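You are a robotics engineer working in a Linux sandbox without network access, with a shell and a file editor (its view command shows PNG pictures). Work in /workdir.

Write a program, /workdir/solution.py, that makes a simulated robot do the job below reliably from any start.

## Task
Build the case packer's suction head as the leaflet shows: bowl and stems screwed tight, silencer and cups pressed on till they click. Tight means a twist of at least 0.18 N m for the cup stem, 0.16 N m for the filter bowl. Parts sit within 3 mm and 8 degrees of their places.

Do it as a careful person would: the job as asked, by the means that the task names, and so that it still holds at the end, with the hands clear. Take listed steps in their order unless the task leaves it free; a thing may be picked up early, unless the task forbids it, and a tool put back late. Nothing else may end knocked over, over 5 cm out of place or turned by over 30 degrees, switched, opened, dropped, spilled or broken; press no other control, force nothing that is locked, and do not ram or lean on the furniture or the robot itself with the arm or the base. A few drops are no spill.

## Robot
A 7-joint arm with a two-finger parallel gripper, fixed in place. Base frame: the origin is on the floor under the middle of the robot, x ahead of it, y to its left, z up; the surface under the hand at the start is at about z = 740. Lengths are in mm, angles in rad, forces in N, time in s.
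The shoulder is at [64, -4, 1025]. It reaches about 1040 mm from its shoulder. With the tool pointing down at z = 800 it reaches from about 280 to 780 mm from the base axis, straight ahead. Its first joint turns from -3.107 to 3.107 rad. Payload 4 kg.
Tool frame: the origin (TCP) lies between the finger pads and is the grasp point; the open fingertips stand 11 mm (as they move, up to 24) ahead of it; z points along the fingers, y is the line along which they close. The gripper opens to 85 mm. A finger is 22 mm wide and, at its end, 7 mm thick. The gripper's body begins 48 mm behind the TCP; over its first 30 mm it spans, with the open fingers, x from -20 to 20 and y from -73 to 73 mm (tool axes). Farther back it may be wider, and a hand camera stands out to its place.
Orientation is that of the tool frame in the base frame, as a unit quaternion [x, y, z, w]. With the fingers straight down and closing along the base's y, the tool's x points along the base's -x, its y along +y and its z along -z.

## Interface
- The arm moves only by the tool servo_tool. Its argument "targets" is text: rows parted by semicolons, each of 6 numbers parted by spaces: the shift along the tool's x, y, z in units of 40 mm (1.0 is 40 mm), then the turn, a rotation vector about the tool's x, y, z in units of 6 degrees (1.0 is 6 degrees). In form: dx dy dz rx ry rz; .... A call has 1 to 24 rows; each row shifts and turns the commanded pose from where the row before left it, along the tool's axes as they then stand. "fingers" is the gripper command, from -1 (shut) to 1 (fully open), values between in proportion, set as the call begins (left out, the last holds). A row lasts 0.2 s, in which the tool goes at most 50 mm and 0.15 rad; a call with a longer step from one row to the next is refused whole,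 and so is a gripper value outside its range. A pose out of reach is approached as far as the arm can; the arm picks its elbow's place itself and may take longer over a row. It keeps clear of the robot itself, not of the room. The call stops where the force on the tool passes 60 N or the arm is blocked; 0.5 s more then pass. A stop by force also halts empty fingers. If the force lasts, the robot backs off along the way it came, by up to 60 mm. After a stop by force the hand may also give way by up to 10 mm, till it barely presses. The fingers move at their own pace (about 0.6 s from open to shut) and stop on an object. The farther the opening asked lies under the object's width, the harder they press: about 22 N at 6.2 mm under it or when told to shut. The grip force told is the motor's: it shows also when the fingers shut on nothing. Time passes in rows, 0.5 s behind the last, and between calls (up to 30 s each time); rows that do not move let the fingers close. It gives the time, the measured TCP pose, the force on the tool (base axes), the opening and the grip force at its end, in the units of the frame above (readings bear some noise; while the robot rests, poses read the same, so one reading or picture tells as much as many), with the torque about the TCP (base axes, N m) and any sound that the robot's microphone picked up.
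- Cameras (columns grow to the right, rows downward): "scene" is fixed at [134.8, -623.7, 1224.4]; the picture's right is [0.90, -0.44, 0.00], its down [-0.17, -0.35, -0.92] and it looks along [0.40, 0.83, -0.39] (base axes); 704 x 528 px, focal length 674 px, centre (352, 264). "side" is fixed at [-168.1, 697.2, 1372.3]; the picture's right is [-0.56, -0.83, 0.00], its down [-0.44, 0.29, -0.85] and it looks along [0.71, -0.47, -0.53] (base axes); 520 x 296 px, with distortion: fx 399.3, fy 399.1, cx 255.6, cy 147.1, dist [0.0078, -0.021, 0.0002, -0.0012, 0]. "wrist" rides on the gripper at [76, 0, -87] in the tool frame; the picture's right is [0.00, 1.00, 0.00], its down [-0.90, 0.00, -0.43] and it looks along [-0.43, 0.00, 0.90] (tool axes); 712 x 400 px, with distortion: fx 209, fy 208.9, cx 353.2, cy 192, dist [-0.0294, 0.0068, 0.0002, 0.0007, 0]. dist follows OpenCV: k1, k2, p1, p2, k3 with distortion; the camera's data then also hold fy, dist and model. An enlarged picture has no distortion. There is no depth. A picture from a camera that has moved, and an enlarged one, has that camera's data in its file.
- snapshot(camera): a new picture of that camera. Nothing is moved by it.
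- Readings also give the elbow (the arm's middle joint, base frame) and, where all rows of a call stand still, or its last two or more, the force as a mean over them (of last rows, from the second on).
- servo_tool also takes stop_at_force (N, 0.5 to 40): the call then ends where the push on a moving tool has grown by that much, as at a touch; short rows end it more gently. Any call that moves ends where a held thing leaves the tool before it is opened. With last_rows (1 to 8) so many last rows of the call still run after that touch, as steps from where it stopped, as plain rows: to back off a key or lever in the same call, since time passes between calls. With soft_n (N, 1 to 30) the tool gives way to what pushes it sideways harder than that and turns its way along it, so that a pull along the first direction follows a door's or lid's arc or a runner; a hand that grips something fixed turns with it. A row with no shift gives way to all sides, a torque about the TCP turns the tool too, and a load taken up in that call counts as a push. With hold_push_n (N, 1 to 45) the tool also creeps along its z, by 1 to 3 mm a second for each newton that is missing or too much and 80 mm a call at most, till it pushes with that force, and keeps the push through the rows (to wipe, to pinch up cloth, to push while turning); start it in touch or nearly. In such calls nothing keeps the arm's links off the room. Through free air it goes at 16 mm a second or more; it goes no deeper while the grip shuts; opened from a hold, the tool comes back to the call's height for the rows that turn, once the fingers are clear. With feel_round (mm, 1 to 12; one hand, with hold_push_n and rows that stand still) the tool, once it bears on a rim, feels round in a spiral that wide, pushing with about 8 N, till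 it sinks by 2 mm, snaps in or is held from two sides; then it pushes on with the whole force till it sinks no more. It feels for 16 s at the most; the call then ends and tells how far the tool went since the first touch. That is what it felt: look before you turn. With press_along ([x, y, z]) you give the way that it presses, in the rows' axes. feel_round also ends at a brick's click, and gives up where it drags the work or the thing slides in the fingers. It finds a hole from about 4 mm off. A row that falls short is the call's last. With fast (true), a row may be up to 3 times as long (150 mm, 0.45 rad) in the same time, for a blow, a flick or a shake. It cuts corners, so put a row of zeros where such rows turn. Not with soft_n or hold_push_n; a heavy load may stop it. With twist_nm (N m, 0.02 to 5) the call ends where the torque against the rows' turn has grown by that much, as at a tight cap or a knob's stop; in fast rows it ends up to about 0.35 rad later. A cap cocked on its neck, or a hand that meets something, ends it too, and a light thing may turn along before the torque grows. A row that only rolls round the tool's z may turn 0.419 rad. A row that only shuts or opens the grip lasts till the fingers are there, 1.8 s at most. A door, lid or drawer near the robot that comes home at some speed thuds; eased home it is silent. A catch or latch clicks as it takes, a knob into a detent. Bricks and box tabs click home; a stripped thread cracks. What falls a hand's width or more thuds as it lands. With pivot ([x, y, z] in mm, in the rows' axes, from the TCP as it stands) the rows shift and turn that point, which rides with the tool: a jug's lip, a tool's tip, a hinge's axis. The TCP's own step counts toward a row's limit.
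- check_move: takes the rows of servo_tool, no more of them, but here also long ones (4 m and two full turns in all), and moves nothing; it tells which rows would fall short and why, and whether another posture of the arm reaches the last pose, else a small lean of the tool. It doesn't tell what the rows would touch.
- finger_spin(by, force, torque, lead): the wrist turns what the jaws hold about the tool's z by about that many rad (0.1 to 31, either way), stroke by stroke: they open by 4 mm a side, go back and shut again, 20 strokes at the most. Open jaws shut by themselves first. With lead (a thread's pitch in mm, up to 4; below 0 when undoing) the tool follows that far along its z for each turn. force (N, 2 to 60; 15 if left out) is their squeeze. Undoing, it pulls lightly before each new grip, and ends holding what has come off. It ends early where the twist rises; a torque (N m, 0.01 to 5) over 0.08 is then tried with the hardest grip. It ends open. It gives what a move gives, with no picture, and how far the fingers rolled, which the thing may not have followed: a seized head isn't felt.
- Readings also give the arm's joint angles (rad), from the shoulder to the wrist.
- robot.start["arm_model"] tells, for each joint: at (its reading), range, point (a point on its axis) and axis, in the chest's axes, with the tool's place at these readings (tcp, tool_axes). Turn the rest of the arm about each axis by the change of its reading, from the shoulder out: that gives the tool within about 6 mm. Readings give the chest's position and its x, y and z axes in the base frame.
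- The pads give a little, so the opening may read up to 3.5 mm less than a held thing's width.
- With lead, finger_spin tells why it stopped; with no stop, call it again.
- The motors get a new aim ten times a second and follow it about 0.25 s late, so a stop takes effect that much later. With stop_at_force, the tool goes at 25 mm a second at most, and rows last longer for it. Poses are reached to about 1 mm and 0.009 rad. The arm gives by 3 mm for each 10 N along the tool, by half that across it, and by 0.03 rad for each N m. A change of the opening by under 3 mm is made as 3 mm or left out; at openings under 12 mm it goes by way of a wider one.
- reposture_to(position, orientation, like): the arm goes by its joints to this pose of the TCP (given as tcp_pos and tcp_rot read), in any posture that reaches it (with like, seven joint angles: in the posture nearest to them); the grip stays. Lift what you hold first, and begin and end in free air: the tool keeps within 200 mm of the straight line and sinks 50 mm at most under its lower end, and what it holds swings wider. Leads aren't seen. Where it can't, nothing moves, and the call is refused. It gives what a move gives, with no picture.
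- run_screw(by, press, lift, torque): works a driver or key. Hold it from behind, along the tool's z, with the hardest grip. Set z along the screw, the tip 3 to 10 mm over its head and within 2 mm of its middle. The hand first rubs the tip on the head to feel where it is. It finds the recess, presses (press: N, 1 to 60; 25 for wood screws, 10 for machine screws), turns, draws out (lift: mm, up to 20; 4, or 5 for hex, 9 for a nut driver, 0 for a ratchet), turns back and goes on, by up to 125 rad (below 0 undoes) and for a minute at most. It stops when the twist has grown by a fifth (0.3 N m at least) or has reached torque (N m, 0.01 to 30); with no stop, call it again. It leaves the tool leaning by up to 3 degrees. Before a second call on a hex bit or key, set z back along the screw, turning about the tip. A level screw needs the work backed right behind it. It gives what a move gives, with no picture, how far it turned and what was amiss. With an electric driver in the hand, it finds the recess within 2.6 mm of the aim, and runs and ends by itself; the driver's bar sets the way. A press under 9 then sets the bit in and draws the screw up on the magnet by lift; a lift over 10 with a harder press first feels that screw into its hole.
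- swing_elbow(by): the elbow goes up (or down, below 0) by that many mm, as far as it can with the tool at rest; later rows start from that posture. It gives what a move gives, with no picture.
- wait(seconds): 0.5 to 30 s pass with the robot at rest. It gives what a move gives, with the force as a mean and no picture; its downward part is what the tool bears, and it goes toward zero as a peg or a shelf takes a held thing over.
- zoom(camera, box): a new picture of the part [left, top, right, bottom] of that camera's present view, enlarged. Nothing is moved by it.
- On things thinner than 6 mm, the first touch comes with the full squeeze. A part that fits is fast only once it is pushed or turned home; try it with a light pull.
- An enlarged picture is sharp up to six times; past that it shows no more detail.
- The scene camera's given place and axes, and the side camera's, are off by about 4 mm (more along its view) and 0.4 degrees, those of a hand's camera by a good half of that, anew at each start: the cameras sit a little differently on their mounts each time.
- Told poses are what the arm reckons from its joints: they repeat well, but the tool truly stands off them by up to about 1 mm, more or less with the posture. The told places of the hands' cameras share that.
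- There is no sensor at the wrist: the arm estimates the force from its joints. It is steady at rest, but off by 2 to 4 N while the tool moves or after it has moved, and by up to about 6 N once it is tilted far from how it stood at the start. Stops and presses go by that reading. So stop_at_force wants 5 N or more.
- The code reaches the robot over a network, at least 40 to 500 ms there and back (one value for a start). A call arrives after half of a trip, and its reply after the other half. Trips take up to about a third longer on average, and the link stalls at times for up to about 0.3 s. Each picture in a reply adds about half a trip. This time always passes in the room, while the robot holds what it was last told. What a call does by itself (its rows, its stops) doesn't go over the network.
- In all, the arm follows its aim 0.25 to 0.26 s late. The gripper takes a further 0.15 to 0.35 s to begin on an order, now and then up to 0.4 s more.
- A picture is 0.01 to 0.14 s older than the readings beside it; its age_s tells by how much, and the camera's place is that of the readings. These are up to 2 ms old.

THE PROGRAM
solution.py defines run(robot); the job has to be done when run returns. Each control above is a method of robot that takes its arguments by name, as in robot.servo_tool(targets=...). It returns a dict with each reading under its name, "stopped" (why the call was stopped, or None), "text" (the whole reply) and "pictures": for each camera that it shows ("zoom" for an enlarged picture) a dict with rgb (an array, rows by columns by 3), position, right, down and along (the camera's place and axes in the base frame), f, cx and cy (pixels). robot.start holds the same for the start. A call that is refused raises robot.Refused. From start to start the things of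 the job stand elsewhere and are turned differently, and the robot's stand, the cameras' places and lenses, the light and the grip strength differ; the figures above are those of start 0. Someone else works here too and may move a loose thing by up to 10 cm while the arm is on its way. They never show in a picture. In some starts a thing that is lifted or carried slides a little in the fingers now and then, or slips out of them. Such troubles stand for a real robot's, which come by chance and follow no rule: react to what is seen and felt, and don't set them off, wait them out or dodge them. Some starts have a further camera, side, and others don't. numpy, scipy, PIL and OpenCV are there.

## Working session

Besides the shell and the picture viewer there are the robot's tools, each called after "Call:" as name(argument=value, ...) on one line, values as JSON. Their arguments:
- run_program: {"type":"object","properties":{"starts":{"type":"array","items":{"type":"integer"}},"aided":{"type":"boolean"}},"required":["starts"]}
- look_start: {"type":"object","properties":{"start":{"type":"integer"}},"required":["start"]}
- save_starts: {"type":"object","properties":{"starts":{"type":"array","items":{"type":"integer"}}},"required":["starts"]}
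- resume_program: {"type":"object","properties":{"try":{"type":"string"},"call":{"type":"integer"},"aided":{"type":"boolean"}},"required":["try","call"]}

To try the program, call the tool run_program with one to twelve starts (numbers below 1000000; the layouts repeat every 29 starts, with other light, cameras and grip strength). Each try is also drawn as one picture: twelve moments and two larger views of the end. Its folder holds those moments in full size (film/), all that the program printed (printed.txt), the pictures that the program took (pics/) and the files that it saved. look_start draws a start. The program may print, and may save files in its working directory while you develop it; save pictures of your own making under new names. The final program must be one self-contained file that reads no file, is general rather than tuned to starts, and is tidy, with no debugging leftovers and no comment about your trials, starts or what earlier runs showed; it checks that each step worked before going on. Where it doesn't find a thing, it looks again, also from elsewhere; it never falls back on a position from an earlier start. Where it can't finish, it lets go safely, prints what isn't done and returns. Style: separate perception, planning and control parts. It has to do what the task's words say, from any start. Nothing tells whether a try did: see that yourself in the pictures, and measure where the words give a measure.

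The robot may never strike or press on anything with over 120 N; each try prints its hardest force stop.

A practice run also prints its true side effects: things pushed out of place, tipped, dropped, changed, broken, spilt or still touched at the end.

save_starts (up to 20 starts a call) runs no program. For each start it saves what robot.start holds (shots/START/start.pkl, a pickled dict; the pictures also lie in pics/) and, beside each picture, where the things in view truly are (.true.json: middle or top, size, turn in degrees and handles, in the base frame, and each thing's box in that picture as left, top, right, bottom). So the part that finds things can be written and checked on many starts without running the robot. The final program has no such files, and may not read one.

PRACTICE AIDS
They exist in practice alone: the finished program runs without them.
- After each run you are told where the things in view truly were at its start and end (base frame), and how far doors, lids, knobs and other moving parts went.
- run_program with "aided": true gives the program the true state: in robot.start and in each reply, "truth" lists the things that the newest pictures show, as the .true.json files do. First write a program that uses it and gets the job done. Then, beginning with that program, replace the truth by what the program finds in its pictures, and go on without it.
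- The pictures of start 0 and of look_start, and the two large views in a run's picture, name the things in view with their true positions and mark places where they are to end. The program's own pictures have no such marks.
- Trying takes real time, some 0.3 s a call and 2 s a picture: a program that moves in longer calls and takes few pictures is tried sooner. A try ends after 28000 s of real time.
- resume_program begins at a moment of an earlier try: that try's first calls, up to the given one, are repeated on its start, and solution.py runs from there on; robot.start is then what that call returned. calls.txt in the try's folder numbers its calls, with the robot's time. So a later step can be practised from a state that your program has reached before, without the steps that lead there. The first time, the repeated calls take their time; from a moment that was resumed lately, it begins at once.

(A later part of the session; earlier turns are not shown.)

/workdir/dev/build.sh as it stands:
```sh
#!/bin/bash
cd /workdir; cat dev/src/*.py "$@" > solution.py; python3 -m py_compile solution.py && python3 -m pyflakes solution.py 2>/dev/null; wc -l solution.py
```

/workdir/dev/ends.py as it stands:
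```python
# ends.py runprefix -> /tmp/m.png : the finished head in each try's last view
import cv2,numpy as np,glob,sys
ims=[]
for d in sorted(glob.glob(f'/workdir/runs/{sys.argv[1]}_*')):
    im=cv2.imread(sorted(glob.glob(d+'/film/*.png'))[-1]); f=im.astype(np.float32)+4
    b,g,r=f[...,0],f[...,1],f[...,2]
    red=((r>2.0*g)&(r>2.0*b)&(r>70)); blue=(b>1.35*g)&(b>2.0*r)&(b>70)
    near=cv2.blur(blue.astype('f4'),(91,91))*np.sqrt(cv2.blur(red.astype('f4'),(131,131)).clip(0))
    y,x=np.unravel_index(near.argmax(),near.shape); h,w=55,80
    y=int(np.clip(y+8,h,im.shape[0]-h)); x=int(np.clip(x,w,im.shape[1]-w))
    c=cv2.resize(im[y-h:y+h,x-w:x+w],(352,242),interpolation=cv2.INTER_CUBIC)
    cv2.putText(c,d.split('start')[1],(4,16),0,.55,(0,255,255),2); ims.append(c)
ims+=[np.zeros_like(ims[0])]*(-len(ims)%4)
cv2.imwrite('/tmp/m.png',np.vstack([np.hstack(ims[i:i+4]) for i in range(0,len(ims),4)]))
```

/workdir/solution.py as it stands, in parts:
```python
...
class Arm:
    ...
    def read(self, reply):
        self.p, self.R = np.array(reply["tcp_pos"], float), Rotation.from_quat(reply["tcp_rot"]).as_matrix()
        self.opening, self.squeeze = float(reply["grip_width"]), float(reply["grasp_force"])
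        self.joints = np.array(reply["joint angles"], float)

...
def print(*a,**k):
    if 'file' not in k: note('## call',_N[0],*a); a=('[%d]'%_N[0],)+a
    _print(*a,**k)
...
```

View /tmp/m.png

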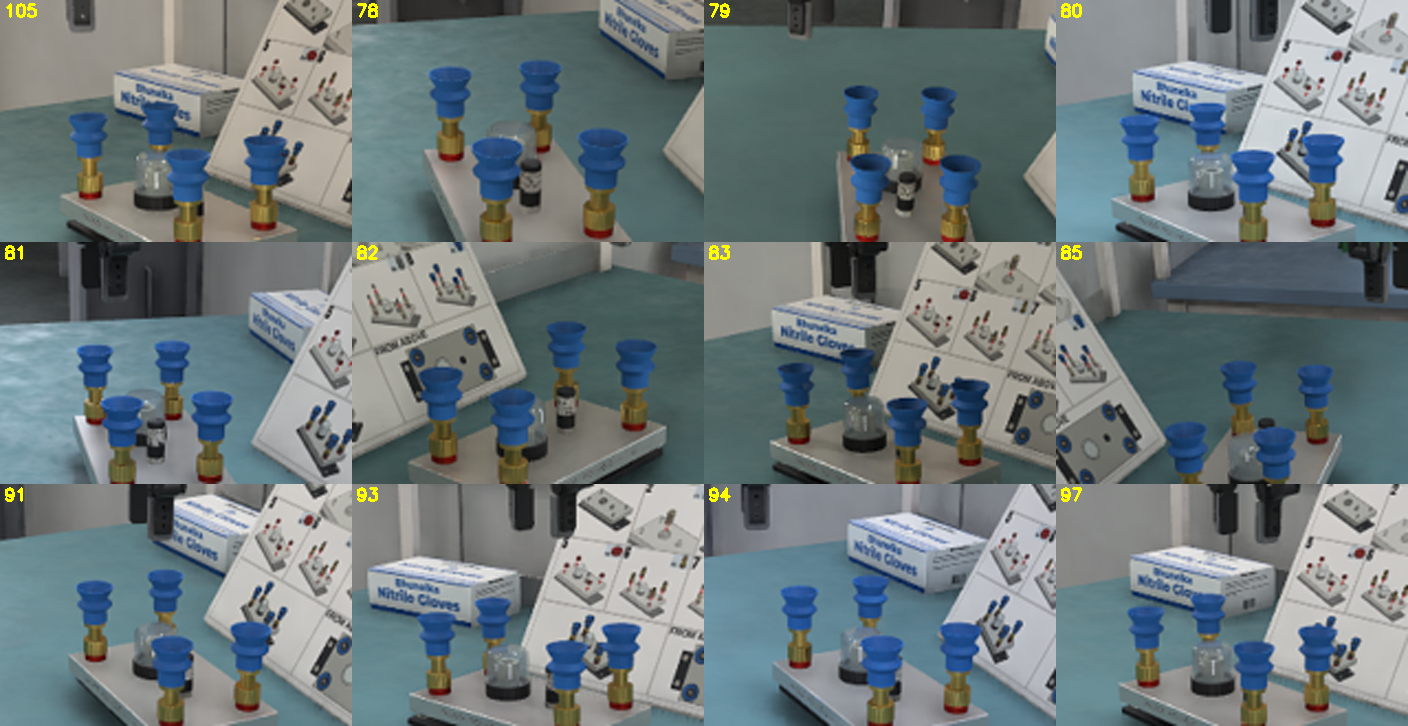

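```bash
cd /workdir; sed -n 60,148p dev/src/d_edges.py; sed -n 180,222p dev/src/d_edges.py; dev/build.sh; python3 - <<'EOF'
import ast,re
src=open('/workdir/solution.py').read(); t=ast.parse(src)
names=[n.name for n in ast.walk(t) if isinstance(n,(ast.FunctionDef,ast.ClassDef))]+[x.id for n in t.body if isinstance(n,ast.Assign) for tg in n.targets for x in ast.walk(tg) if isinstance(x,ast.Name)]
print('unused',[n for n in set(names) if len(re.findall(r'\b%s\b'%n,src))<2])
print([l for l in src.split('\n') if re.search(r'open\(|pickle|truth|TODO|debug|trial|start \d',l)])
print([l.strip() for l in src.split('\n') if 'print(' in l])
EOF
```

```text
        gradient = self.gradient(pixels, normals)
        return gradient / (gradient + self.middling)

    def nearest(self, pixels, normals, reach):
        """Offset along each normal of the best edge within reach, and its strength."""
        offsets = np.arange(-np.ceil(reach) - 1, np.ceil(reach) + 1.1, 0.5)
        profile = self.gradient(pixels[:, None] + offsets[:, None] * normals[:, None], normals[:, None])
        left, mid, right = profile[:, :-2], profile[:, 1:-1], profile[:, 2:]
        peaks = np.where((mid >= left) & (mid > right), mid / (mid + self.middling), 0.0)
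        best = np.arange(len(pixels)), np.argmax(peaks * np.exp(-0.5 * (offsets[1:-1] / reach) ** 2), 1)
        curvature = np.minimum(left[best] - 2 * mid[best] + right[best], -1e-6)
        return offsets[1:-1][best[1]] + 0.25 * np.clip((left[best] - right[best]) / curvature, -2, 2), peaks[best]


def image_normals(view, points, tangents):
    pixels = view.project(points)
    along = unit(view.project(points + 0.05 * tangents) - pixels)
    return pixels, np.stack([-along[:, 1], along[:, 0]], 1)


def in_sight(view, pixels, hidden):
    return view.inside(pixels, 4) & (view.lookup(hidden.view(np.uint8), pixels, False) == 0)


FAIR_MATCH, GOOD_MATCH, SURE_MATCH = 0.45, 0.55, 0.68


@dataclass
class Fit:
    part: Part
    match: float        # share of the outline in sight that lies on edges of the picture
    seen: float         # share of the outline that is in sight


def fit_part(view, part, freedoms, hidden):
    """Moves the part till its outline lies on the picture's edges.

    Each freedom is (shift, turn, span): the motion for one unit, which should move the outline by
    about a millimetre, and how many units are searched either way.
    """
    shifts, turns, spans = (np.array(column, float) for column in zip(*freedoms))
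    scale = view.scale(part.middle)

    def moved(points, amounts):
        return part.middle + amounts @ shifts + (points - part.middle) @ rot(amounts @ turns).T

    def visible():
        points, tangents, silhouette = outline(part, view)
        pixels, normals = image_normals(view, points, tangents)
        keep = in_sight(view, pixels, hidden)
        return points[keep], pixels[keep], normals[keep], np.where(silhouette, 1.0, 0.6)[keep], keep.mean()

    for step, reach in ((max(spans.max() / 9, 0.6), spans), (0.5, np.minimum(spans, 2.0))):
        points, pixels, normals, weights, seen = visible()
        if len(points) < 20:
            return Fit(part, 0.0, seen)
        thin = slice(None, None, len(points) // 120 + 1)
        motion = np.stack([view.project(moved(points[thin], one)) - pixels[thin] for one in np.eye(len(spans))])
        grid = np.stack(np.meshgrid(*[step * np.arange(-(r // step), r // step + 1) for r in reach]), -1)
        grid = grid.reshape(-1, len(spans))
        strength = Edges(view, 0.4 * step * scale).strength(
            pixels[thin] + np.tensordot(grid, motion, 1), normals[thin])
        score = strength @ weights[thin] / weights[thin].sum() - 0.03 * ((grid / spans) ** 2).sum(1)
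        best = grid[np.argmax(score)]
        part = part.shifted(best @ shifts).turned(best @ turns)
    edges = Edges(view)
    for reach in (0.7, 0.4, 0.3):
        points, pixels, normals, weights, seen = visible()
        if len(points) < 20:
            return Fit(part, 0.0, seen)
        offsets, strength = edges.nearest(pixels, normals, max(reach * scale, 1.5))
        motion = np.stack([((view.project(moved(points, 0.1 * one)) - pixels) * normals).sum(1) / 0.1
                           for one in np.eye(len(spans))], 1)
        trust = weights * strength ** 2 / scale
        best = least_squares(lambda x: np.r_[trust * (motion @ x - offsets), 0.15 * x], np.zeros(len(spans)),
                             loss="soft_l1", f_scale=0.08).x
        part = part.shifted(best @ shifts).turned(best @ turns)
    on_edge = (strength > 0.4) & (np.abs(motion @ best - offsets) < max(0.4 * scale, 1.2))
    return Fit(part, on_edge @ weights / weights.sum(), seen)


def fit_resting(view, part, span, hidden):
    """Refines the place of a part that rests on a level surface."""
    freedoms = [(heading(0.0), STILL, span), (heading(np.pi / 2), STILL, span)]
    if part.lies:
        freedoms.append((STILL, UP / 20, 0.8 * span))
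    return fit_part(view, part, freedoms, hidden)


    if part.kind.radius < STEM.radius or part.kind is CUP:
        return fit
    return fit_part(view, fit.part, [(axis, STILL, 3.0) for axis in (x, y, UP)], hidden)


def band_contrast(view, part, hidden):
    """How much brighter the part is where it should be pale than where it would be if it were reversed."""
    def brightness(heights):
        middles = part.foot + np.array(heights)[:, None] * part.axis
        toward = view.origin - middles
        pixels = view.project(middles + part.kind.radius * unit(toward - np.outer(toward @ part.axis, part.axis)))
        seen = in_sight(view, pixels, hidden)
        return view.lookup(view.tone, pixels)[seen].mean() if seen.any() else np.nan

    heights = np.arange(1.0, part.kind.length - 1)
    limits, colours = zip(*part.kind.colours)
    shades = np.array(colours)[np.searchsorted(limits, heights)]
    mirrored = np.array(colours)[np.searchsorted(limits, part.kind.length - heights)]
    telling = heights[(shades == "pale") & (mirrored == "dark")][1:-1]
    return np.nan_to_num(brightness(telling) - brightness(part.kind.length - telling)) if len(telling) else 0.0


def find_resting(view, part, hidden):
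    """The resting part as a close view shows it, maybe resting otherwise than thought; None if it is not there."""
    def either_way(guess, span):
        fit = fit_resting(view, guess, span, hidden)
        if guess.kind.reversible:
            return fit
        other = fit_resting(view, fit.part.end_for_end(), 4.0, hidden)
        lead = other.match - fit.match - 0.1 * np.clip(band_contrast(view, fit.part, hidden), -3, 3)
        return other if lead > 0.1 else fit

    fit = either_way(part, 7.0)
    if fit.match < SURE_MATCH:
        other = either_way(scan(view, part.kind, [np.r_[part.middle[:2], part.bottom]], 12.0, hidden)[0], 4.0)
        fit = other if other.match > max(fit.match + 0.1, SURE_MATCH) else fit
    enough = FAIR_MATCH if norm(fit.part.middle - part.middle) < 3.0 and part.kind is BOWL else GOOD_MATCH
    return fit.part if fit.match > enough and fit.seen > 0.4 else None


2329 solution.py
unused []
[]
['print(f"Setback: {setback}.")', 'print(f"Stopped: {reason}.")', 'print("Not mounted: " + ", ".join(undone) + "." if undone else "The suction head is built.")', 'print(f"While withdrawing: {setback}.")']
```

```bash
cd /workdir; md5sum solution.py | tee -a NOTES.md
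```

```text
65112a8a0bcbb09fdf88ba8b223587fb  solution.py
```

Call:
run_program(starts=[98,102,103,104,113,115,116,117,118,119,121,124])

```text
start 98: the program ran to its end; ended at 1356 s after 512 calls; force stops 0; side effects: none; picture: runs/046_start98/film.png
truly, at the start (base frame, mm): spacer ring middle [481.0, 2.0, 744.0], turned -74.0 degrees; dust strainer middle [416.0, 0.0, 749.0], turned 45.0 degrees; spacer ring middle [510.0, 76.0, 744.0], turned 108.0 degrees; dust strainer middle [492.0, -172.0, 749.0], turned 14.0 degrees; spacer ring middle [570.0, 311.0, 744.0], turned -82.0 degrees; dust strainer middle [418.0, -431.0, 749.0], turned -121.0 degrees; spacer ring middle [616.0, 197.0, 744.0], turned 108.0 degrees; dust strainer middle [705.0, -55.0, 749.0], turned -60.0 degrees; filter element middle [592.0, 436.0, 758.0], turned -52.0 degrees; cup stem middle [436.0, 351.0, 752.0], turned 87.0 degrees; suction cup middle [782.0, -283.0, 759.0], turned -179.0 degrees; cup stem middle [404.0, 87.0, 752.0], turned 17.0 degrees; suction cup middle [507.0, -329.0, 759.0], turned -33.0 degrees; cup stem middle [649.0, 260.0, 752.0], turned 51.0 degrees; suction cup middle [615.0, -221.0, 759.0], turned 90.0 degrees; cup stem middle [508.0, 296.0, 752.0], turned 10.0 degrees
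truly, at the end (base frame, mm): spacer ring middle [552.0, 88.0, 792.0], turned -109.0 degrees; dust strainer middle [638.0, 89.0, 847.0], turned 53.0 degrees; spacer ring middle [638.0, -88.0, 792.0], turned 89.0 degrees; dust strainer middle [552.0, -88.0, 847.0], turned 25.0 degrees; spacer ring middle [552.0, -87.0, 792.0], turned -61.0 degrees; dust strainer middle [638.0, -88.0, 847.0], turned -80.0 degrees; spacer ring middle [639.0, 89.0, 792.0], turned 142.0 degrees; dust strainer middle [552.0, 88.0, 847.0], turned -45.0 degrees; filter element middle [595.0, 28.0, 806.0], turned -88.0 degrees; cup stem middle [638.0, 88.0, 821.0], turned 70.0 degrees; suction cup middle [638.0, -88.0, 852.0], turned -164.0 degrees; cup stem middle [552.0, 88.0, 821.0], turned 69.0 degrees; suction cup middle [552.0, -88.0, 852.0], turned -10.0 degrees; cup stem middle [638.0, -88.0, 821.0], turned 68.0 degrees; suction cup middle [638.0, 88.0, 852.0], turned 116.0 degrees; cup stem middle [552.0, -88.0, 821.0], turned 68.0 degrees
The suction head is built.

start 102: the program ran to its end; ended at 1564 s after 580 calls; force stops 0; side effects: none; picture: runs/046_start102/film.png
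truly, at the start (base frame, mm): spacer ring middle [458.0, -183.0, 744.0], turned 112.0 degrees; dust strainer middle [523.0, -427.0, 749.0], turned 102.0 degrees; spacer ring middle [457.0, -59.0, 744.0], turned 106.0 degrees; dust strainer middle [650.0, -418.0, 749.0], turned -36.0 degrees; spacer ring middle [520.0, 219.0, 744.0], turned -77.0 degrees; dust strainer middle [617.0, -328.0, 749.0], turned -93.0 degrees; spacer ring middle [694.0, -133.0, 744.0], turned 31.0 degrees; dust strainer middle [653.0, -505.0, 749.0], turned 142.0 degrees; filter element middle [616.0, 35.0, 758.0], turned 23.0 degrees; cup stem middle [635.0, 105.0, 752.0], turned -90.0 degrees; suction cup middle [552.0, -348.0, 759.0], turned -120.0 degrees; cup stem middle [449.0, 114.0, 752.0], turned 87.0 degrees; suction cup middle [485.0, -361.0, 759.0], turned -65.0 degrees; cup stem middle [479.0, 278.0, 752.0], turned -74.0 degrees; suction cup middle [542.0, -603.0, 759.0], turned -117.0 degrees; cup stem middle [690.0, -5.0, 752.0], turned -146.0 degrees
truly, at the end (base frame, mm): spacer ring middle [552.0, -63.0, 792.0], turned 86.0 degrees; dust strainer middle [638.0, -63.0, 847.0], turned 139.0 degrees; spacer ring middle [638.0, -62.0, 792.0], turned 167.0 degrees; dust strainer middle [552.0, -238.0, 847.0], turned -26.0 degrees; spacer ring middle [638.0, -238.0, 792.0], turned -161.0 degrees; dust strainer middle [551.0, -62.0, 847.0], turned -70.0 degrees; spacer ring middle [552.0, -238.0, 792.0], turned 77.0 degrees; dust strainer middle [638.0, -238.0, 847.0], turned 160.0 degrees; filter element middle [596.0, -122.0, 806.0], turned 7.0 degrees; cup stem middle [552.0, -62.0, 821.0], turned -78.0 degrees; suction cup middle [552.0, -62.0, 852.0], turned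 -92.0 degrees; cup stem middle [552.0, -238.0, 821.0], turned 16.0 degrees; suction cup middle [638.0, -62.0, 852.0], turned -31.0 degrees; cup stem middle [638.0, -62.0, 821.0], turned -93.0 degrees; suction cup middle [638.0, -238.0, 852.0], turned -95.0 degrees; cup stem middle [638.0, -238.0, 821.0], turned -162.0 degrees
Setback: the part slipped in the fingers.
Setback: the part slipped in the fingers.
Setback: the part slipped in the fingers.
Setback: the part slipped in the fingers.
The suction head is built.

start 103: the program ran to its end; ended at 1452 s after 506 calls; force stops 0; side effects: none; picture: runs/046_start103/film.png
truly, at the start (base frame, mm): spacer ring middle [514.0, 263.0, 744.0], turned 9.0 degrees; dust strainer middle [518.0, -204.0, 749.0], turned -130.0 degrees; spacer ring middle [613.0, 318.0, 744.0], turned 56.0 degrees; dust strainer middle [522.0, -447.0, 749.0], turned 153.0 degrees; spacer ring middle [657.0, 77.0, 744.0], turned 20.0 degrees; dust strainer middle [552.0, -336.0, 749.0], turned 24.0 degrees; spacer ring middle [648.0, 237.0, 744.0], turned -19.0 degrees; dust strainer middle [542.0, -570.0, 749.0], turned -64.0 degrees; filter element middle [549.0, 176.0, 758.0], turned -3.0 degrees; cup stem middle [426.0, -115.0, 752.0], turned 83.0 degrees; suction cup middle [572.0, -460.0, 759.0], turned 66.0 degrees; cup stem middle [794.0, 141.0, 752.0], turned 94.0 degrees; suction cup middle [366.0, -412.0, 759.0], turned 8.0 degrees; cup stem middle [682.0, -16.0, 752.0], turned -58.0 degrees; suction cup middle [416.0, -182.0, 759.0], turned 34.0 degrees; cup stem middle [531.0, 34.0, 752.0], turned 79.0 degrees
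truly, at the end (base frame, mm): spacer ring middle [553.0, -238.0, 792.0], turned 28.0 degrees; dust strainer middle [639.0, -238.0, 847.0], turned -159.0 degrees; spacer ring middle [638.0, -238.0, 792.0], turned -18.0 degrees; dust strainer middle [639.0, -62.0, 847.0], turned -169.0 degrees; spacer ring middle [553.0, -63.0, 792.0], turned -39.0 degrees; dust strainer middle [552.0, -63.0, 847.0], turned 51.0 degrees; spacer ring middle [639.0, -62.0, 792.0], turned 15.0 degrees; dust strainer middle [552.0, -239.0, 847.0], turned -40.0 degrees; filter element middle [596.0, -122.0, 806.0], turned -36.0 degrees; cup stem middle [638.0, -62.0, 821.0], turned 85.0 degrees; suction cup middle [552.0, -238.0, 852.0], turned 82.0 degrees; cup stem middle [552.0, -238.0, 821.0], turned 40.0 degrees; suction cup middle [638.0, -62.0, 852.0], turned 62.0 degrees; cup stem middle [638.0, -238.0, 821.0], turned -133.0 degrees; suction cup middle [552.0, -62.0, 852.0], turned 57.0 degrees; cup stem middle [552.0, -62.0, 821.0], turned 67.0 degrees
The suction head is built.

start 104: the program ran to its end; ended at 1563 s after 585 calls; force stops 0; side effects: none; picture: runs/046_start104/film.png
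truly, at the start (base frame, mm): spacer ring middle [634.0, 474.0, 744.0], turned -69.0 degrees; dust strainer middle [526.0, -157.0, 749.0], turned -72.0 degrees; spacer ring middle [621.0, 407.0, 744.0], turned 171.0 degrees; dust strainer middle [695.0, -4.0, 749.0], turned -29.0 degrees; spacer ring middle [468.0, 107.0, 744.0], turned -170.0 degrees; dust strainer middle [449.0, 56.0, 749.0], turned -99.0 degrees; spacer ring middle [503.0, 161.0, 744.0], turned 117.0 degrees; dust strainer middle [433.0, 146.0, 749.0], turned 35.0 degrees; filter element middle [685.0, 209.0, 758.0], turned 24.0 degrees; cup stem middle [539.0, 401.0, 752.0], turned -163.0 degrees; suction cup middle [505.0, -207.0, 759.0], turned -173.0 degrees; cup stem middle [473.0, 334.0, 752.0], turned 12.0 degrees; suction cup middle [380.0, -47.0, 759.0], turned -156.0 degrees; cup stem middle [694.0, 394.0, 752.0], turned -141.0 degrees; suction cup middle [575.0, -84.0, 759.0], turned 27.0 degrees; cup stem middle [304.0, 513.0, 752.0], turned 102.0 degrees
truly, at the end (base frame, mm): spacer ring middle [639.0, 111.0, 792.0], turned -157.0 degrees; dust strainer middle [552.0, 112.0, 847.0], turned 4.0 degrees; spacer ring middle [639.0, 288.0, 792.0], turned 178.0 degrees; dust strainer middle [638.0, 112.0, 847.0], turned 95.0 degrees; spacer ring middle [553.0, 288.0, 792.0], turned 135.0 degrees; dust strainer middle [553.0, 288.0, 847.0], turned -55.0 degrees; spacer ring middle [551.0, 112.0, 792.0], turned 153.0 degrees; dust strainer middle [638.0, 288.0, 847.0], turned 40.0 degrees; filter element middle [596.0, 228.0, 806.0], turned 66.0 degrees; cup stem middle [552.0, 112.0, 821.0], turned 90.0 degrees; suction cup middle [552.0, 112.0, 852.0], turned -133.0 degrees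; cup stem middle [638.0, 288.0, 821.0], turned -19.0 degrees; suction cup middle [638.0, 288.0, 852.0], turned -119.0 degrees; cup stem middle [638.0, 112.0, 821.0], turned 81.0 degrees; suction cup middle [552.0, 288.0, 852.0], turned 67.0 degrees; cup stem middle [552.0, 288.0, 821.0], turned 80.0 degrees
Setback: the part slipped in the fingers.
Setback: the part slipped in the fingers.
The suction head is built.

start 113: the program ran to its end; ended at 1400 s after 507 calls; force stops 0; side effects: none; picture: runs/046_start113/film.png
truly, at the start (base frame, mm): spacer ring middle [494.0, -99.0, 744.0], turned -52.0 degrees; dust strainer middle [347.0, -622.0, 749.0], turned -10.0 degrees; spacer ring middle [815.0, -413.0, 744.0], turned -166.0 degrees; dust strainer middle [270.0, -476.0, 749.0], turned -137.0 degrees; spacer ring middle [681.0, -248.0, 744.0], turned 92.0 degrees; dust strainer middle [255.0, -588.0, 749.0], turned 41.0 degrees; spacer ring middle [364.0, -268.0, 744.0], turned -117.0 degrees; dust strainer middle [318.0, -548.0, 749.0], turned -57.0 degrees; filter element middle [685.0, -156.0, 758.0], turned 38.0 degrees; cup stem middle [629.0, -452.0, 752.0], turned -108.0 degrees; suction cup middle [115.0, -575.0, 759.0], turned -25.0 degrees; cup stem middle [730.0, -88.0, 752.0], turned -132.0 degrees; suction cup middle [214.0, -680.0, 759.0], turned 143.0 degrees; cup stem middle [708.0, -354.0, 752.0], turned -57.0 degrees; suction cup middle [325.0, -357.0, 759.0], turned 137.0 degrees; cup stem middle [774.0, -204.0, 752.0], turned 14.0 degrees
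truly, at the end (base frame, mm): spacer ring middle [398.0, -452.0, 792.0], turned -31.0 degrees; dust strainer middle [399.0, -452.0, 847.0], turned 3.0 degrees; spacer ring middle [459.0, -513.0, 792.0], turned 120.0 degrees; dust strainer middle [584.0, -389.0, 847.0], turned -107.0 degrees; spacer ring middle [584.0, -388.0, 792.0], turned 120.0 degrees; dust strainer middle [459.0, -513.0, 847.0], turned 62.0 degrees; spacer ring middle [523.0, -328.0, 792.0], turned -170.0 degrees; dust strainer middle [524.0, -328.0, 847.0], turned -28.0 degrees; filter element middle [511.0, -401.0, 806.0], turned 10.0 degrees; cup stem middle [584.0, -389.0, 821.0], turned -138.0 degrees; suction cup middle [584.0, -389.0, 852.0], turned 28.0 degrees; cup stem middle [523.0, -328.0, 821.0], turned -152.0 degrees; suction cup middle [399.0, -453.0, 852.0], turned 165.0 degrees; cup stem middle [399.0, -453.0, 821.0], turned -155.0 degrees; suction cup middle [523.0, -328.0, 852.0], turned 148.0 degrees; cup stem middle [460.0, -513.0, 821.0], turned 27.0 degrees
The suction head is built.

start 115: the program ran to its end; ended at 1438 s after 560 calls; force stops 0; side effects: none; picture: runs/046_start115/film.png
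truly, at the start (base frame, mm): spacer ring middle [740.0, 63.0, 744.0], turned -61.0 degrees; spacer ring middle [746.0, -141.0, 744.0], turned -29.0 degrees; dust strainer middle [756.0, -338.0, 749.0], turned -28.0 degrees; spacer ring middle [436.0, -158.0, 744.0], turned 89.0 degrees; dust strainer middle [831.0, -519.0, 749.0], turned -87.0 degrees; spacer ring middle [620.0, -28.0, 744.0], turned 21.0 degrees; dust strainer middle [562.0, -248.0, 749.0], turned -86.0 degrees; filter element middle [550.0, -85.0, 758.0], turned 60.0 degrees; cup stem middle [809.0, 182.0, 752.0], turned -180.0 degrees; suction cup middle [811.0, -634.0, 759.0], turned -154.0 degrees; cup stem middle [529.0, 260.0, 752.0], turned 50.0 degrees; suction cup middle [469.0, -403.0, 759.0], turned 20.0 degrees; cup stem middle [752.0, -37.0, 752.0], turned 103.0 degrees; suction cup middle [481.0, -217.0, 759.0], turned 12.0 degrees; cup stem middle [691.0, 169.0, 752.0], turned 47.0 degrees; suction cup middle [670.0, -408.0, 759.0], turned -156.0 degrees
truly, at the end (base frame, mm): spacer ring middle [688.0, -112.0, 792.0], turned -18.0 degrees; dust strainer middle [688.0, -289.0, 847.0], turned -108.0 degrees; spacer ring middle [688.0, -289.0, 792.0], turned -72.0 degrees; dust strainer middle [602.0, -289.0, 847.0], turned -60.0 degrees; spacer ring middle [602.0, -113.0, 792.0], turned 69.0 degrees; dust strainer middle [689.0, -112.0, 847.0], turned -63.0 degrees; spacer ring middle [603.0, -288.0, 792.0], turned 57.0 degrees; dust strainer middle [602.0, -113.0, 847.0], turned -102.0 degrees; filter element middle [646.0, -172.0, 806.0], turned 54.0 degrees; cup stem middle [688.0, -288.0, 821.0], turned 51.0 degrees; suction cup middle [688.0, -288.0, 852.0], turned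 -133.0 degrees; cup stem middle [602.0, -112.0, 821.0], turned 65.0 degrees; suction cup middle [688.0, -112.0, 852.0], turned 56.0 degrees; cup stem middle [688.0, -112.0, 821.0], turned 82.0 degrees; suction cup middle [602.0, -112.0, 852.0], turned 24.0 degrees; cup stem middle [602.0, -288.0, 821.0], turned 53.0 degrees
The suction head is built.

start 116: the program ran to its end; ended at 1529 s after 580 calls; force stops 0; side effects: none; picture: runs/046_start116/film.png
truly, at the start (base frame, mm): spacer ring middle [504.0, 530.0, 744.0], turned 94.0 degrees; dust strainer middle [684.0, -193.0, 749.0], turned 37.0 degrees; spacer ring middle [644.0, 424.0, 744.0], turned -30.0 degrees; dust strainer middle [495.0, 246.0, 749.0], turned 87.0 degrees; spacer ring middle [486.0, 349.0, 744.0], turned 152.0 degrees; dust strainer middle [611.0, -23.0, 749.0], turned 66.0 degrees; spacer ring middle [512.0, 106.0, 744.0], turned 154.0 degrees; filter element middle [416.0, 195.0, 758.0], turned 39.0 degrees; cup stem middle [704.0, 335.0, 752.0], turned 56.0 degrees; suction cup middle [374.0, -112.0, 759.0], turned 160.0 degrees; cup stem middle [644.0, 561.0, 752.0], turned 69.0 degrees; suction cup middle [680.0, -5.0, 759.0], turned 104.0 degrees; cup stem middle [385.0, 266.0, 752.0], turned 144.0 degrees; suction cup middle [454.0, 76.0, 759.0], turned 177.0 degrees; cup stem middle [407.0, 518.0, 752.0], turned 166.0 degrees; suction cup middle [739.0, -75.0, 759.0], turned -21.0 degrees
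truly, at the end (base frame, mm): spacer ring middle [638.0, 288.0, 792.0], turned 85.0 degrees; dust strainer middle [552.0, 111.0, 847.0], turned 68.0 degrees; spacer ring middle [553.0, 112.0, 792.0], turned -30.0 degrees; dust strainer middle [638.0, 288.0, 847.0], turned 114.0 degrees; spacer ring middle [553.0, 288.0, 792.0], turned 83.0 degrees; dust strainer middle [552.0, 288.0, 847.0], turned 99.0 degrees; spacer ring middle [639.0, 111.0, 792.0], turned 106.0 degrees; dust strainer middle [639.0, 112.0, 847.0], turned -123.0 degrees; filter element middle [596.0, 228.0, 806.0], turned 33.0 degrees; cup stem middle [638.0, 112.0, 821.0], turned 91.0 degrees; suction cup middle [638.0, 112.0, 852.0], turned -169.0 degrees; cup stem middle [552.0, 112.0, 821.0], turned 92.0 degrees; suction cup middle [552.0, 288.0, 852.0], turned 137.0 degrees; cup stem middle [552.0, 288.0, 821.0], turned 106.0 degrees; suction cup middle [638.0, 288.0, 852.0], turned -165.0 degrees; cup stem middle [638.0, 288.0, 821.0], turned 106.0 degrees
Setback: the part slipped in the fingers.
Setback: the suction cup has moved in the fingers.
The suction head is built.

start 117: the program ran to its end; ended at 1994 s after 701 calls; force stops 0; side effects: none; picture: runs/046_start117/film.png
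truly, at the start (base frame, mm): spacer ring middle [554.0, 407.0, 744.0], turned -28.0 degrees; dust strainer middle [539.0, 54.0, 749.0], turned -160.0 degrees; spacer ring middle [748.0, 53.0, 744.0], turned -61.0 degrees; spacer ring middle [724.0, 122.0, 744.0], turned -111.0 degrees; dust strainer middle [565.0, -310.0, 749.0], turned 127.0 degrees; spacer ring middle [442.0, 187.0, 744.0], turned -75.0 degrees; dust strainer middle [635.0, -350.0, 749.0], turned -76.0 degrees; filter element middle [777.0, -94.0, 758.0], turned 179.0 degrees; cup stem middle [510.0, -14.0, 752.0], turned -83.0 degrees; suction cup middle [679.0, -337.0, 759.0], turned -92.0 degrees; cup stem middle [576.0, 160.0, 752.0], turned -12.0 degrees; suction cup middle [678.0, -269.0, 759.0], turned -11.0 degrees; cup stem middle [460.0, 60.0, 752.0], turned -105.0 degrees; suction cup middle [732.0, -443.0, 759.0], turned 121.0 degrees; cup stem middle [440.0, 124.0, 752.0], turned 168.0 degrees; suction cup middle [533.0, -216.0, 759.0], turned -62.0 degrees
truly, at the end (base frame, mm): spacer ring middle [687.0, -139.0, 792.0], turned -114.0 degrees; dust strainer middle [688.0, 37.0, 847.0], turned -177.0 degrees; spacer ring middle [689.0, 38.0, 792.0], turned -23.0 degrees; dust strainer middle [602.0, 37.0, 847.0], turned -2.0 degrees; spacer ring middle [601.0, 38.0, 792.0], turned -157.0 degrees; dust strainer middle [602.0, -139.0, 847.0], turned 143.0 degrees; spacer ring middle [603.0, -138.0, 792.0], turned -69.0 degrees; dust strainer middle [688.0, -139.0, 847.0], turned -72.0 degrees; filter element middle [645.0, -22.0, 806.0], turned -165.0 degrees; cup stem middle [688.0, -138.0, 821.0], turned -82.0 degrees; suction cup middle [602.0, -138.0, 852.0], turned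 -86.0 degrees; cup stem middle [688.0, 38.0, 821.0], turned -170.0 degrees; suction cup middle [602.0, 38.0, 852.0], turned 8.0 degrees; cup stem middle [602.0, 38.0, 821.0], turned -114.0 degrees; suction cup middle [688.0, -138.0, 852.0], turned 138.0 degrees; cup stem middle [602.0, -138.0, 821.0], turned -13.0 degrees
Setback: the cup stem did not come tight.
Setback: the cup stem did not come tight.
Setback: the fingers met something.
Setback: the fingers met something.
Setback: the part slipped in the fingers.
The suction head is built.

start 118: the program ran to its end; ended at 1475 s after 501 calls; force stops 0; side effects: none; picture: runs/046_start118/film.png
truly, at the start (base frame, mm): spacer ring middle [557.0, 237.0, 744.0], turned -97.0 degrees; dust strainer middle [564.0, 39.0, 749.0], turned -167.0 degrees; spacer ring middle [756.0, 79.0, 744.0], turned -18.0 degrees; dust strainer middle [512.0, -274.0, 749.0], turned -4.0 degrees; spacer ring middle [600.0, 385.0, 744.0], turned 129.0 degrees; dust strainer middle [719.0, -299.0, 749.0], turned -117.0 degrees; spacer ring middle [496.0, -95.0, 744.0], turned 110.0 degrees; dust strainer middle [518.0, -134.0, 749.0], turned -113.0 degrees; filter element middle [537.0, -49.0, 758.0], turned -89.0 degrees; cup stem middle [604.0, 124.0, 752.0], turned 18.0 degrees; suction cup middle [793.0, -405.0, 759.0], turned -106.0 degrees; cup stem middle [679.0, 163.0, 752.0], turned -31.0 degrees; suction cup middle [414.0, -464.0, 759.0], turned 80.0 degrees; cup stem middle [493.0, -30.0, 752.0], turned -174.0 degrees; suction cup middle [524.0, -350.0, 759.0], turned -101.0 degrees; cup stem middle [727.0, 284.0, 752.0], turned 27.0 degrees
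truly, at the end (base frame, mm): spacer ring middle [689.0, -11.0, 792.0], turned -79.0 degrees; dust strainer middle [603.0, -188.0, 847.0], turned 80.0 degrees; spacer ring middle [689.0, -188.0, 792.0], turned -71.0 degrees; dust strainer middle [602.0, -12.0, 847.0], turned 26.0 degrees; spacer ring middle [603.0, -188.0, 792.0], turned 135.0 degrees; dust strainer middle [689.0, -188.0, 847.0], turned -110.0 degrees; spacer ring middle [602.0, -12.0, 792.0], turned 92.0 degrees; dust strainer middle [688.0, -13.0, 847.0], turned -113.0 degrees; filter element middle [646.0, -72.0, 806.0], turned -90.0 degrees; cup stem middle [602.0, -188.0, 821.0], turned -119.0 degrees; suction cup middle [688.0, -188.0, 852.0], turned -88.0 degrees; cup stem middle [602.0, -12.0, 821.0], turned -103.0 degrees; suction cup middle [602.0, -188.0, 852.0], turned 114.0 degrees; cup stem middle [688.0, -12.0, 821.0], turned 108.0 degrees; suction cup middle [688.0, -12.0, 852.0], turned -65.0 degrees; cup stem middle [688.0, -188.0, 821.0], turned 60.0 degrees
The suction head is built.

start 119: the program ran to its end; ended at 1535 s after 592 calls; force stops 0; side effects: none; picture: runs/046_start119/film.png
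truly, at the start (base frame, mm): spacer ring middle [560.0, 184.0, 744.0], turned 118.0 degrees; dust strainer middle [696.0, -231.0, 749.0], turned 4.0 degrees; spacer ring middle [407.0, -47.0, 744.0], turned -175.0 degrees; dust strainer middle [507.0, -512.0, 749.0], turned -95.0 degrees; spacer ring middle [726.0, 228.0, 744.0], turned -32.0 degrees; dust strainer middle [687.0, -63.0, 749.0], turned -37.0 degrees; spacer ring middle [620.0, 9.0, 744.0], turned 120.0 degrees; dust strainer middle [738.0, -261.0, 749.0], turned -4.0 degrees; filter element middle [791.0, 80.0, 758.0], turned 81.0 degrees; cup stem middle [732.0, -78.0, 752.0], turned 2.0 degrees; suction cup middle [499.0, -270.0, 759.0], turned -22.0 degrees; cup stem middle [576.0, 85.0, 752.0], turned 150.0 degrees; suction cup middle [570.0, -412.0, 759.0], turned -32.0 degrees; cup stem middle [476.0, 148.0, 752.0], turned -54.0 degrees; suction cup middle [429.0, -354.0, 759.0], turned 156.0 degrees; cup stem middle [389.0, 91.0, 752.0], turned -83.0 degrees
truly, at the end (base frame, mm): spacer ring middle [552.0, -288.0, 792.0], turned 143.0 degrees; dust strainer middle [552.0, -112.0, 847.0], turned -4.0 degrees; spacer ring middle [638.0, -112.0, 792.0], turned -119.0 degrees; dust strainer middle [553.0, -288.0, 847.0], turned -76.0 degrees; spacer ring middle [638.0, -288.0, 792.0], turned -91.0 degrees; dust strainer middle [638.0, -112.0, 847.0], turned -57.0 degrees; spacer ring middle [552.0, -112.0, 792.0], turned 76.0 degrees; dust strainer middle [638.0, -288.0, 847.0], turned -10.0 degrees; filter element middle [595.0, -172.0, 806.0], turned 56.0 degrees; cup stem middle [638.0, -288.0, 821.0], turned 52.0 degrees; suction cup middle [638.0, -288.0, 852.0], turned -49.0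 degrees; cup stem middle [552.0, -112.0, 821.0], turned 64.0 degrees; suction cup middle [552.0, -112.0, 852.0], turned -13.0 degrees; cup stem middle [552.0, -288.0, 821.0], turned -133.0 degrees; suction cup middle [638.0, -112.0, 852.0], turned -167.0 degrees; cup stem middle [638.0, -112.0, 821.0], turned -85.0 degrees
Setback: the part slipped in the fingers.
Setback: the part slipped in the fingers.
Setback: the part slipped in the fingers.
The suction head is built.

start 121: the program ran to its end; ended at 1667 s after 637 calls; force stops 0; side effects: none; picture: runs/046_start121/film.png
truly, at the start (base frame, mm): spacer ring middle [569.0, 14.0, 744.0], turned -22.0 degrees; dust strainer middle [685.0, -555.0, 749.0], turned -109.0 degrees; spacer ring middle [653.0, 160.0, 744.0], turned -120.0 degrees; dust strainer middle [785.0, -585.0, 749.0], turned 173.0 degrees; spacer ring middle [681.0, -112.0, 744.0], turned 38.0 degrees; dust strainer middle [473.0, -554.0, 749.0], turned 64.0 degrees; spacer ring middle [495.0, 217.0, 744.0], turned 76.0 degrees; filter element middle [490.0, -89.0, 758.0], turned -43.0 degrees; cup stem middle [670.0, -47.0, 752.0], turned -131.0 degrees; suction cup middle [732.0, -446.0, 759.0], turned 94.0 degrees; cup stem middle [412.0, 100.0, 752.0], turned -55.0 degrees; suction cup middle [474.0, -198.0, 759.0], turned 111.0 degrees; cup stem middle [381.0, 173.0, 752.0], turned -143.0 degrees; suction cup middle [592.0, -662.0, 759.0], turned -67.0 degrees; cup stem middle [640.0, 45.0, 752.0], turned -154.0 degrees; suction cup middle [330.0, -292.0, 759.0], turned 79.0 degrees
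truly, at the end (base frame, mm): spacer ring middle [551.0, -112.0, 792.0], turned -68.0 degrees; dust strainer middle [638.0, -113.0, 847.0], turned -79.0 degrees; spacer ring middle [638.0, -113.0, 792.0], turned -88.0 degrees; dust strainer middle [551.0, -288.0, 847.0], turned -178.0 degrees; spacer ring middle [638.0, -288.0, 792.0], turned -6.0 degrees; dust strainer middle [552.0, -113.0, 847.0], turned 105.0 degrees; spacer ring middle [552.0, -289.0, 792.0], turned 94.0 degrees; dust strainer middle [638.0, -288.0, 847.0], turned 39.0 degrees; filter element middle [595.0, -172.0, 806.0], turned -50.0 degrees; cup stem middle [552.0, -112.0, 821.0], turned -108.0 degrees; suction cup middle [638.0, -288.0, 852.0], turned 102.0 degrees; cup stem middle [638.0, -288.0, 821.0], turned 14.0 degrees; suction cup middle [552.0, -112.0, 852.0], turned 129.0 degrees; cup stem middle [552.0, -288.0, 821.0], turned 45.0 degrees; suction cup middle [552.0, -288.0, 852.0], turned -44.0 degrees; cup stem middle [638.0, -112.0, 821.0], turned -67.0 degrees
Setback: the part slipped in the fingers.
Setback: the part slipped in the fingers.
The suction head is built.

start 124: the program ran to its end; ended at 1475 s after 547 calls; force stops 0; side effects: none; picture: runs/046_start124/film.png
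truly, at the start (base frame, mm): spacer ring middle [864.0, 235.0, 744.0], turned -64.0 degrees; dust strainer middle [737.0, -230.0, 749.0], turned 11.0 degrees; spacer ring middle [561.0, 387.0, 744.0], turned -67.0 degrees; dust strainer middle [451.0, -322.0, 749.0], turned 41.0 degrees; spacer ring middle [555.0, 308.0, 744.0], turned 171.0 degrees; dust strainer middle [510.0, -316.0, 749.0], turned 63.0 degrees; spacer ring middle [722.0, 96.0, 744.0], turned -9.0 degrees; filter element middle [740.0, 47.0, 758.0], turned -139.0 degrees; cup stem middle [586.0, 435.0, 752.0], turned 94.0 degrees; suction cup middle [636.0, -201.0, 759.0], turned 61.0 degrees; cup stem middle [767.0, 162.0, 752.0], turned -1.0 degrees; suction cup middle [351.0, -258.0, 759.0], turned 69.0 degrees; cup stem middle [671.0, 180.0, 752.0], turned -96.0 degrees; suction cup middle [756.0, -323.0, 759.0], turned 35.0 degrees; cup stem middle [704.0, 292.0, 752.0], turned 161.0 degrees; suction cup middle [480.0, -175.0, 759.0], turned -4.0 degrees
truly, at the end (base frame, mm): spacer ring middle [602.0, -88.0, 792.0], turned -29.0 degrees; dust strainer middle [602.0, -89.0, 847.0], turned 21.0 degrees; spacer ring middle [687.0, 88.0, 792.0], turned -52.0 degrees; dust strainer middle [688.0, 87.0, 847.0], turned 88.0 degrees; spacer ring middle [603.0, 88.0, 792.0], turned 90.0 degrees; dust strainer middle [602.0, 87.0, 847.0], turned 108.0 degrees; spacer ring middle [689.0, -89.0, 792.0], turned -57.0 degrees; dust strainer middle [688.0, -88.0, 847.0], turned 43.0 degrees; filter element middle [645.0, 28.0, 806.0], turned -141.0 degrees; cup stem middle [602.0, -88.0, 821.0], turned 69.0 degrees; suction cup middle [602.0, 88.0, 852.0], turned 86.0 degrees; cup stem middle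 [602.0, 88.0, 821.0], turned 75.0 degrees; suction cup middle [602.0, -88.0, 852.0], turned 99.0 degrees; cup stem middle [688.0, 88.0, 821.0], turned -92.0 degrees; suction cup middle [688.0, -88.0, 852.0], turned 54.0 degrees; cup stem middle [688.0, -88.0, 821.0], turned 36.0 degrees
The suction head is built.
```

```bash
cd /workdir; python3 dev/ends.py 046; head -5 runs/046_start117/calls.txt | cut -c1-250; grep -n -E "finger_spin" runs/046_start117/calls.txt | cut -c1-260
```

```text
1 3.4 s servo_tool
2 4.9 s servo_tool
3 5.4 s snapshot
4 8.4 s servo_tool
5 8.8 s snapshot
102:102 262.9 s finger_spin
104:104 284.6 s finger_spin
218:218 550.7 s finger_spin
275:275 689.7 s finger_spin
345:345 895.8 s finger_spin
347:347 952.7 s finger_spin
387:387 1100.8 s finger_spin
389:389 1158.9 s finger_spin
455:455 1356.8 s finger_spin
457:457 1405.3 s finger_spin
498:498 1560.2 s finger_spin
500:500 1617.0 s finger_spin
```

View /tmp/m.png

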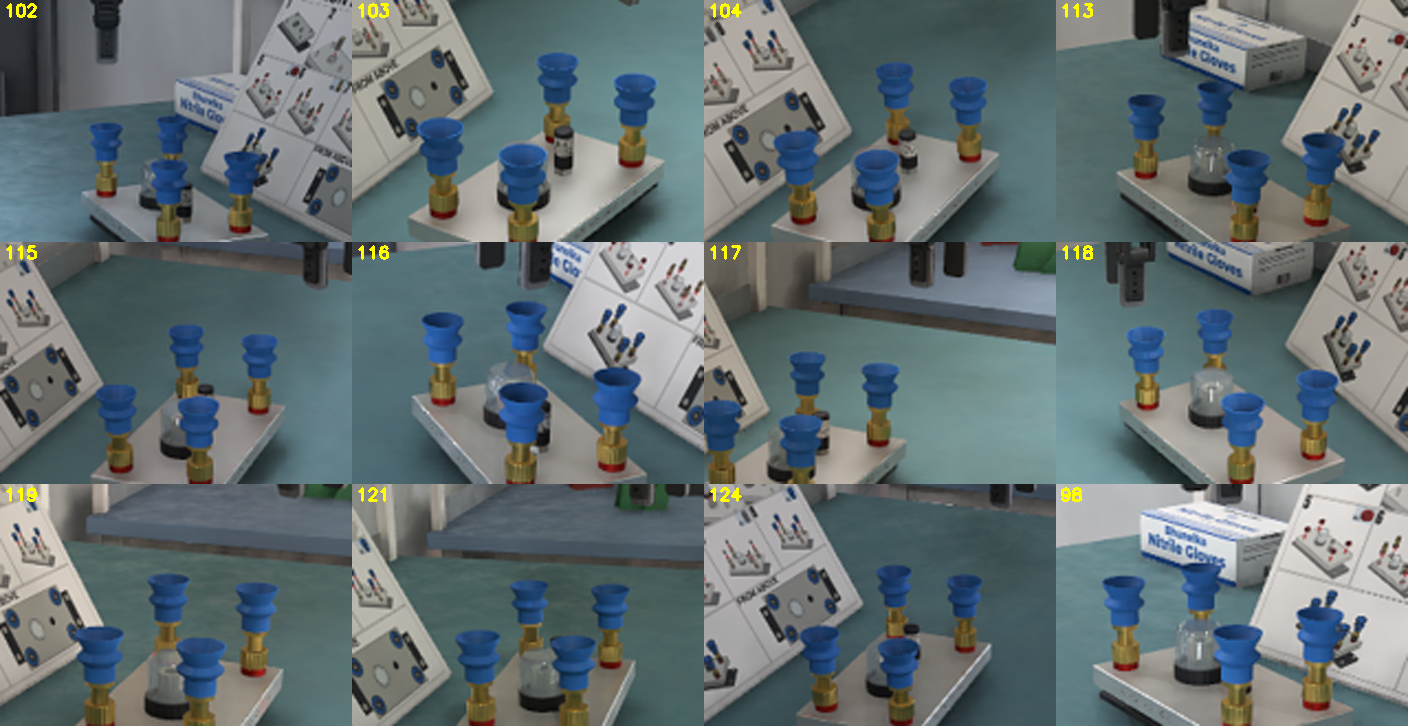

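```bash
cd /workdir && md5sum solution.py && wc -l solution.py && python3 -m py_compile solution.py && echo compiled && grep -nE "open\(|truth|pickle|imwrite|\.save\(|np\.load|__file__" solution.py | head; grep -n "^import\|^from" solution.py; grep -n "print(" solution.py
```

```text
65112a8a0bcbb09fdf88ba8b223587fb  solution.py
2329 solution.py
compiled
5:from contextlib import suppress
6:from copy import copy
7:from dataclasses import dataclass, replace
8:from functools import cached_property, lru_cache
10:import cv2
11:import numpy as np
12:from scipy.optimize import least_squares
13:from scipy.spatial.transform import Rotation
2298:                print(f"Setback: {setback}.")
2311:            print(f"Stopped: {reason}.")
2314:        print("Not mounted: " + ", ".join(undone) + "." if undone else "The suction head is built.")
2325:            print(f"While withdrawing: {setback}.")
```

```bash
cd /workdir && ls; ls -d */046* 2>/dev/null; for d in $(find . -maxdepth 2 -type d -name '046*' | sort); do echo "== $d"; cat $d/printed.txt 2>/dev/null | tail -20; done
```

```text
__pycache__
dev
pics
runs
shots
solution.py
start0
runs/046_start102
runs/046_start103
runs/046_start104
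runs/046_start113
runs/046_start115
runs/046_start116
runs/046_start117
runs/046_start118
runs/046_start119
runs/046_start121
runs/046_start124
runs/046_start98
== ./runs/046_start102
Setback: the part slipped in the fingers.
Setback: the part slipped in the fingers.
Setback: the part slipped in the fingers.
Setback: the part slipped in the fingers.
The suction head is built.
== ./runs/046_start103
The suction head is built.
== ./runs/046_start104
Setback: the part slipped in the fingers.
Setback: the part slipped in the fingers.
The suction head is built.
== ./runs/046_start113
The suction head is built.
== ./runs/046_start115
The suction head is built.
== ./runs/046_start116
Setback: the part slipped in the fingers.
Setback: the suction cup has moved in the fingers.
The suction head is built.
== ./runs/046_start117
Setback: the cup stem did not come tight.
Setback: the cup stem did not come tight.
Setback: the fingers met something.
Setback: the fingers met something.
Setback: the part slipped in the fingers.
The suction head is built.
== ./runs/046_start118
The suction head is built.
== ./runs/046_start119
Setback: the part slipped in the fingers.
Setback: the part slipped in the fingers.
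Setback: the part slipped in the fingers.
The suction head is built.
== ./runs/046_start121
Setback: the part slipped in the fingers.
Setback: the part slipped in the fingers.
The suction head is built.
== ./runs/046_start124
The suction head is built.
== ./runs/046_start98
The suction head is built.
```

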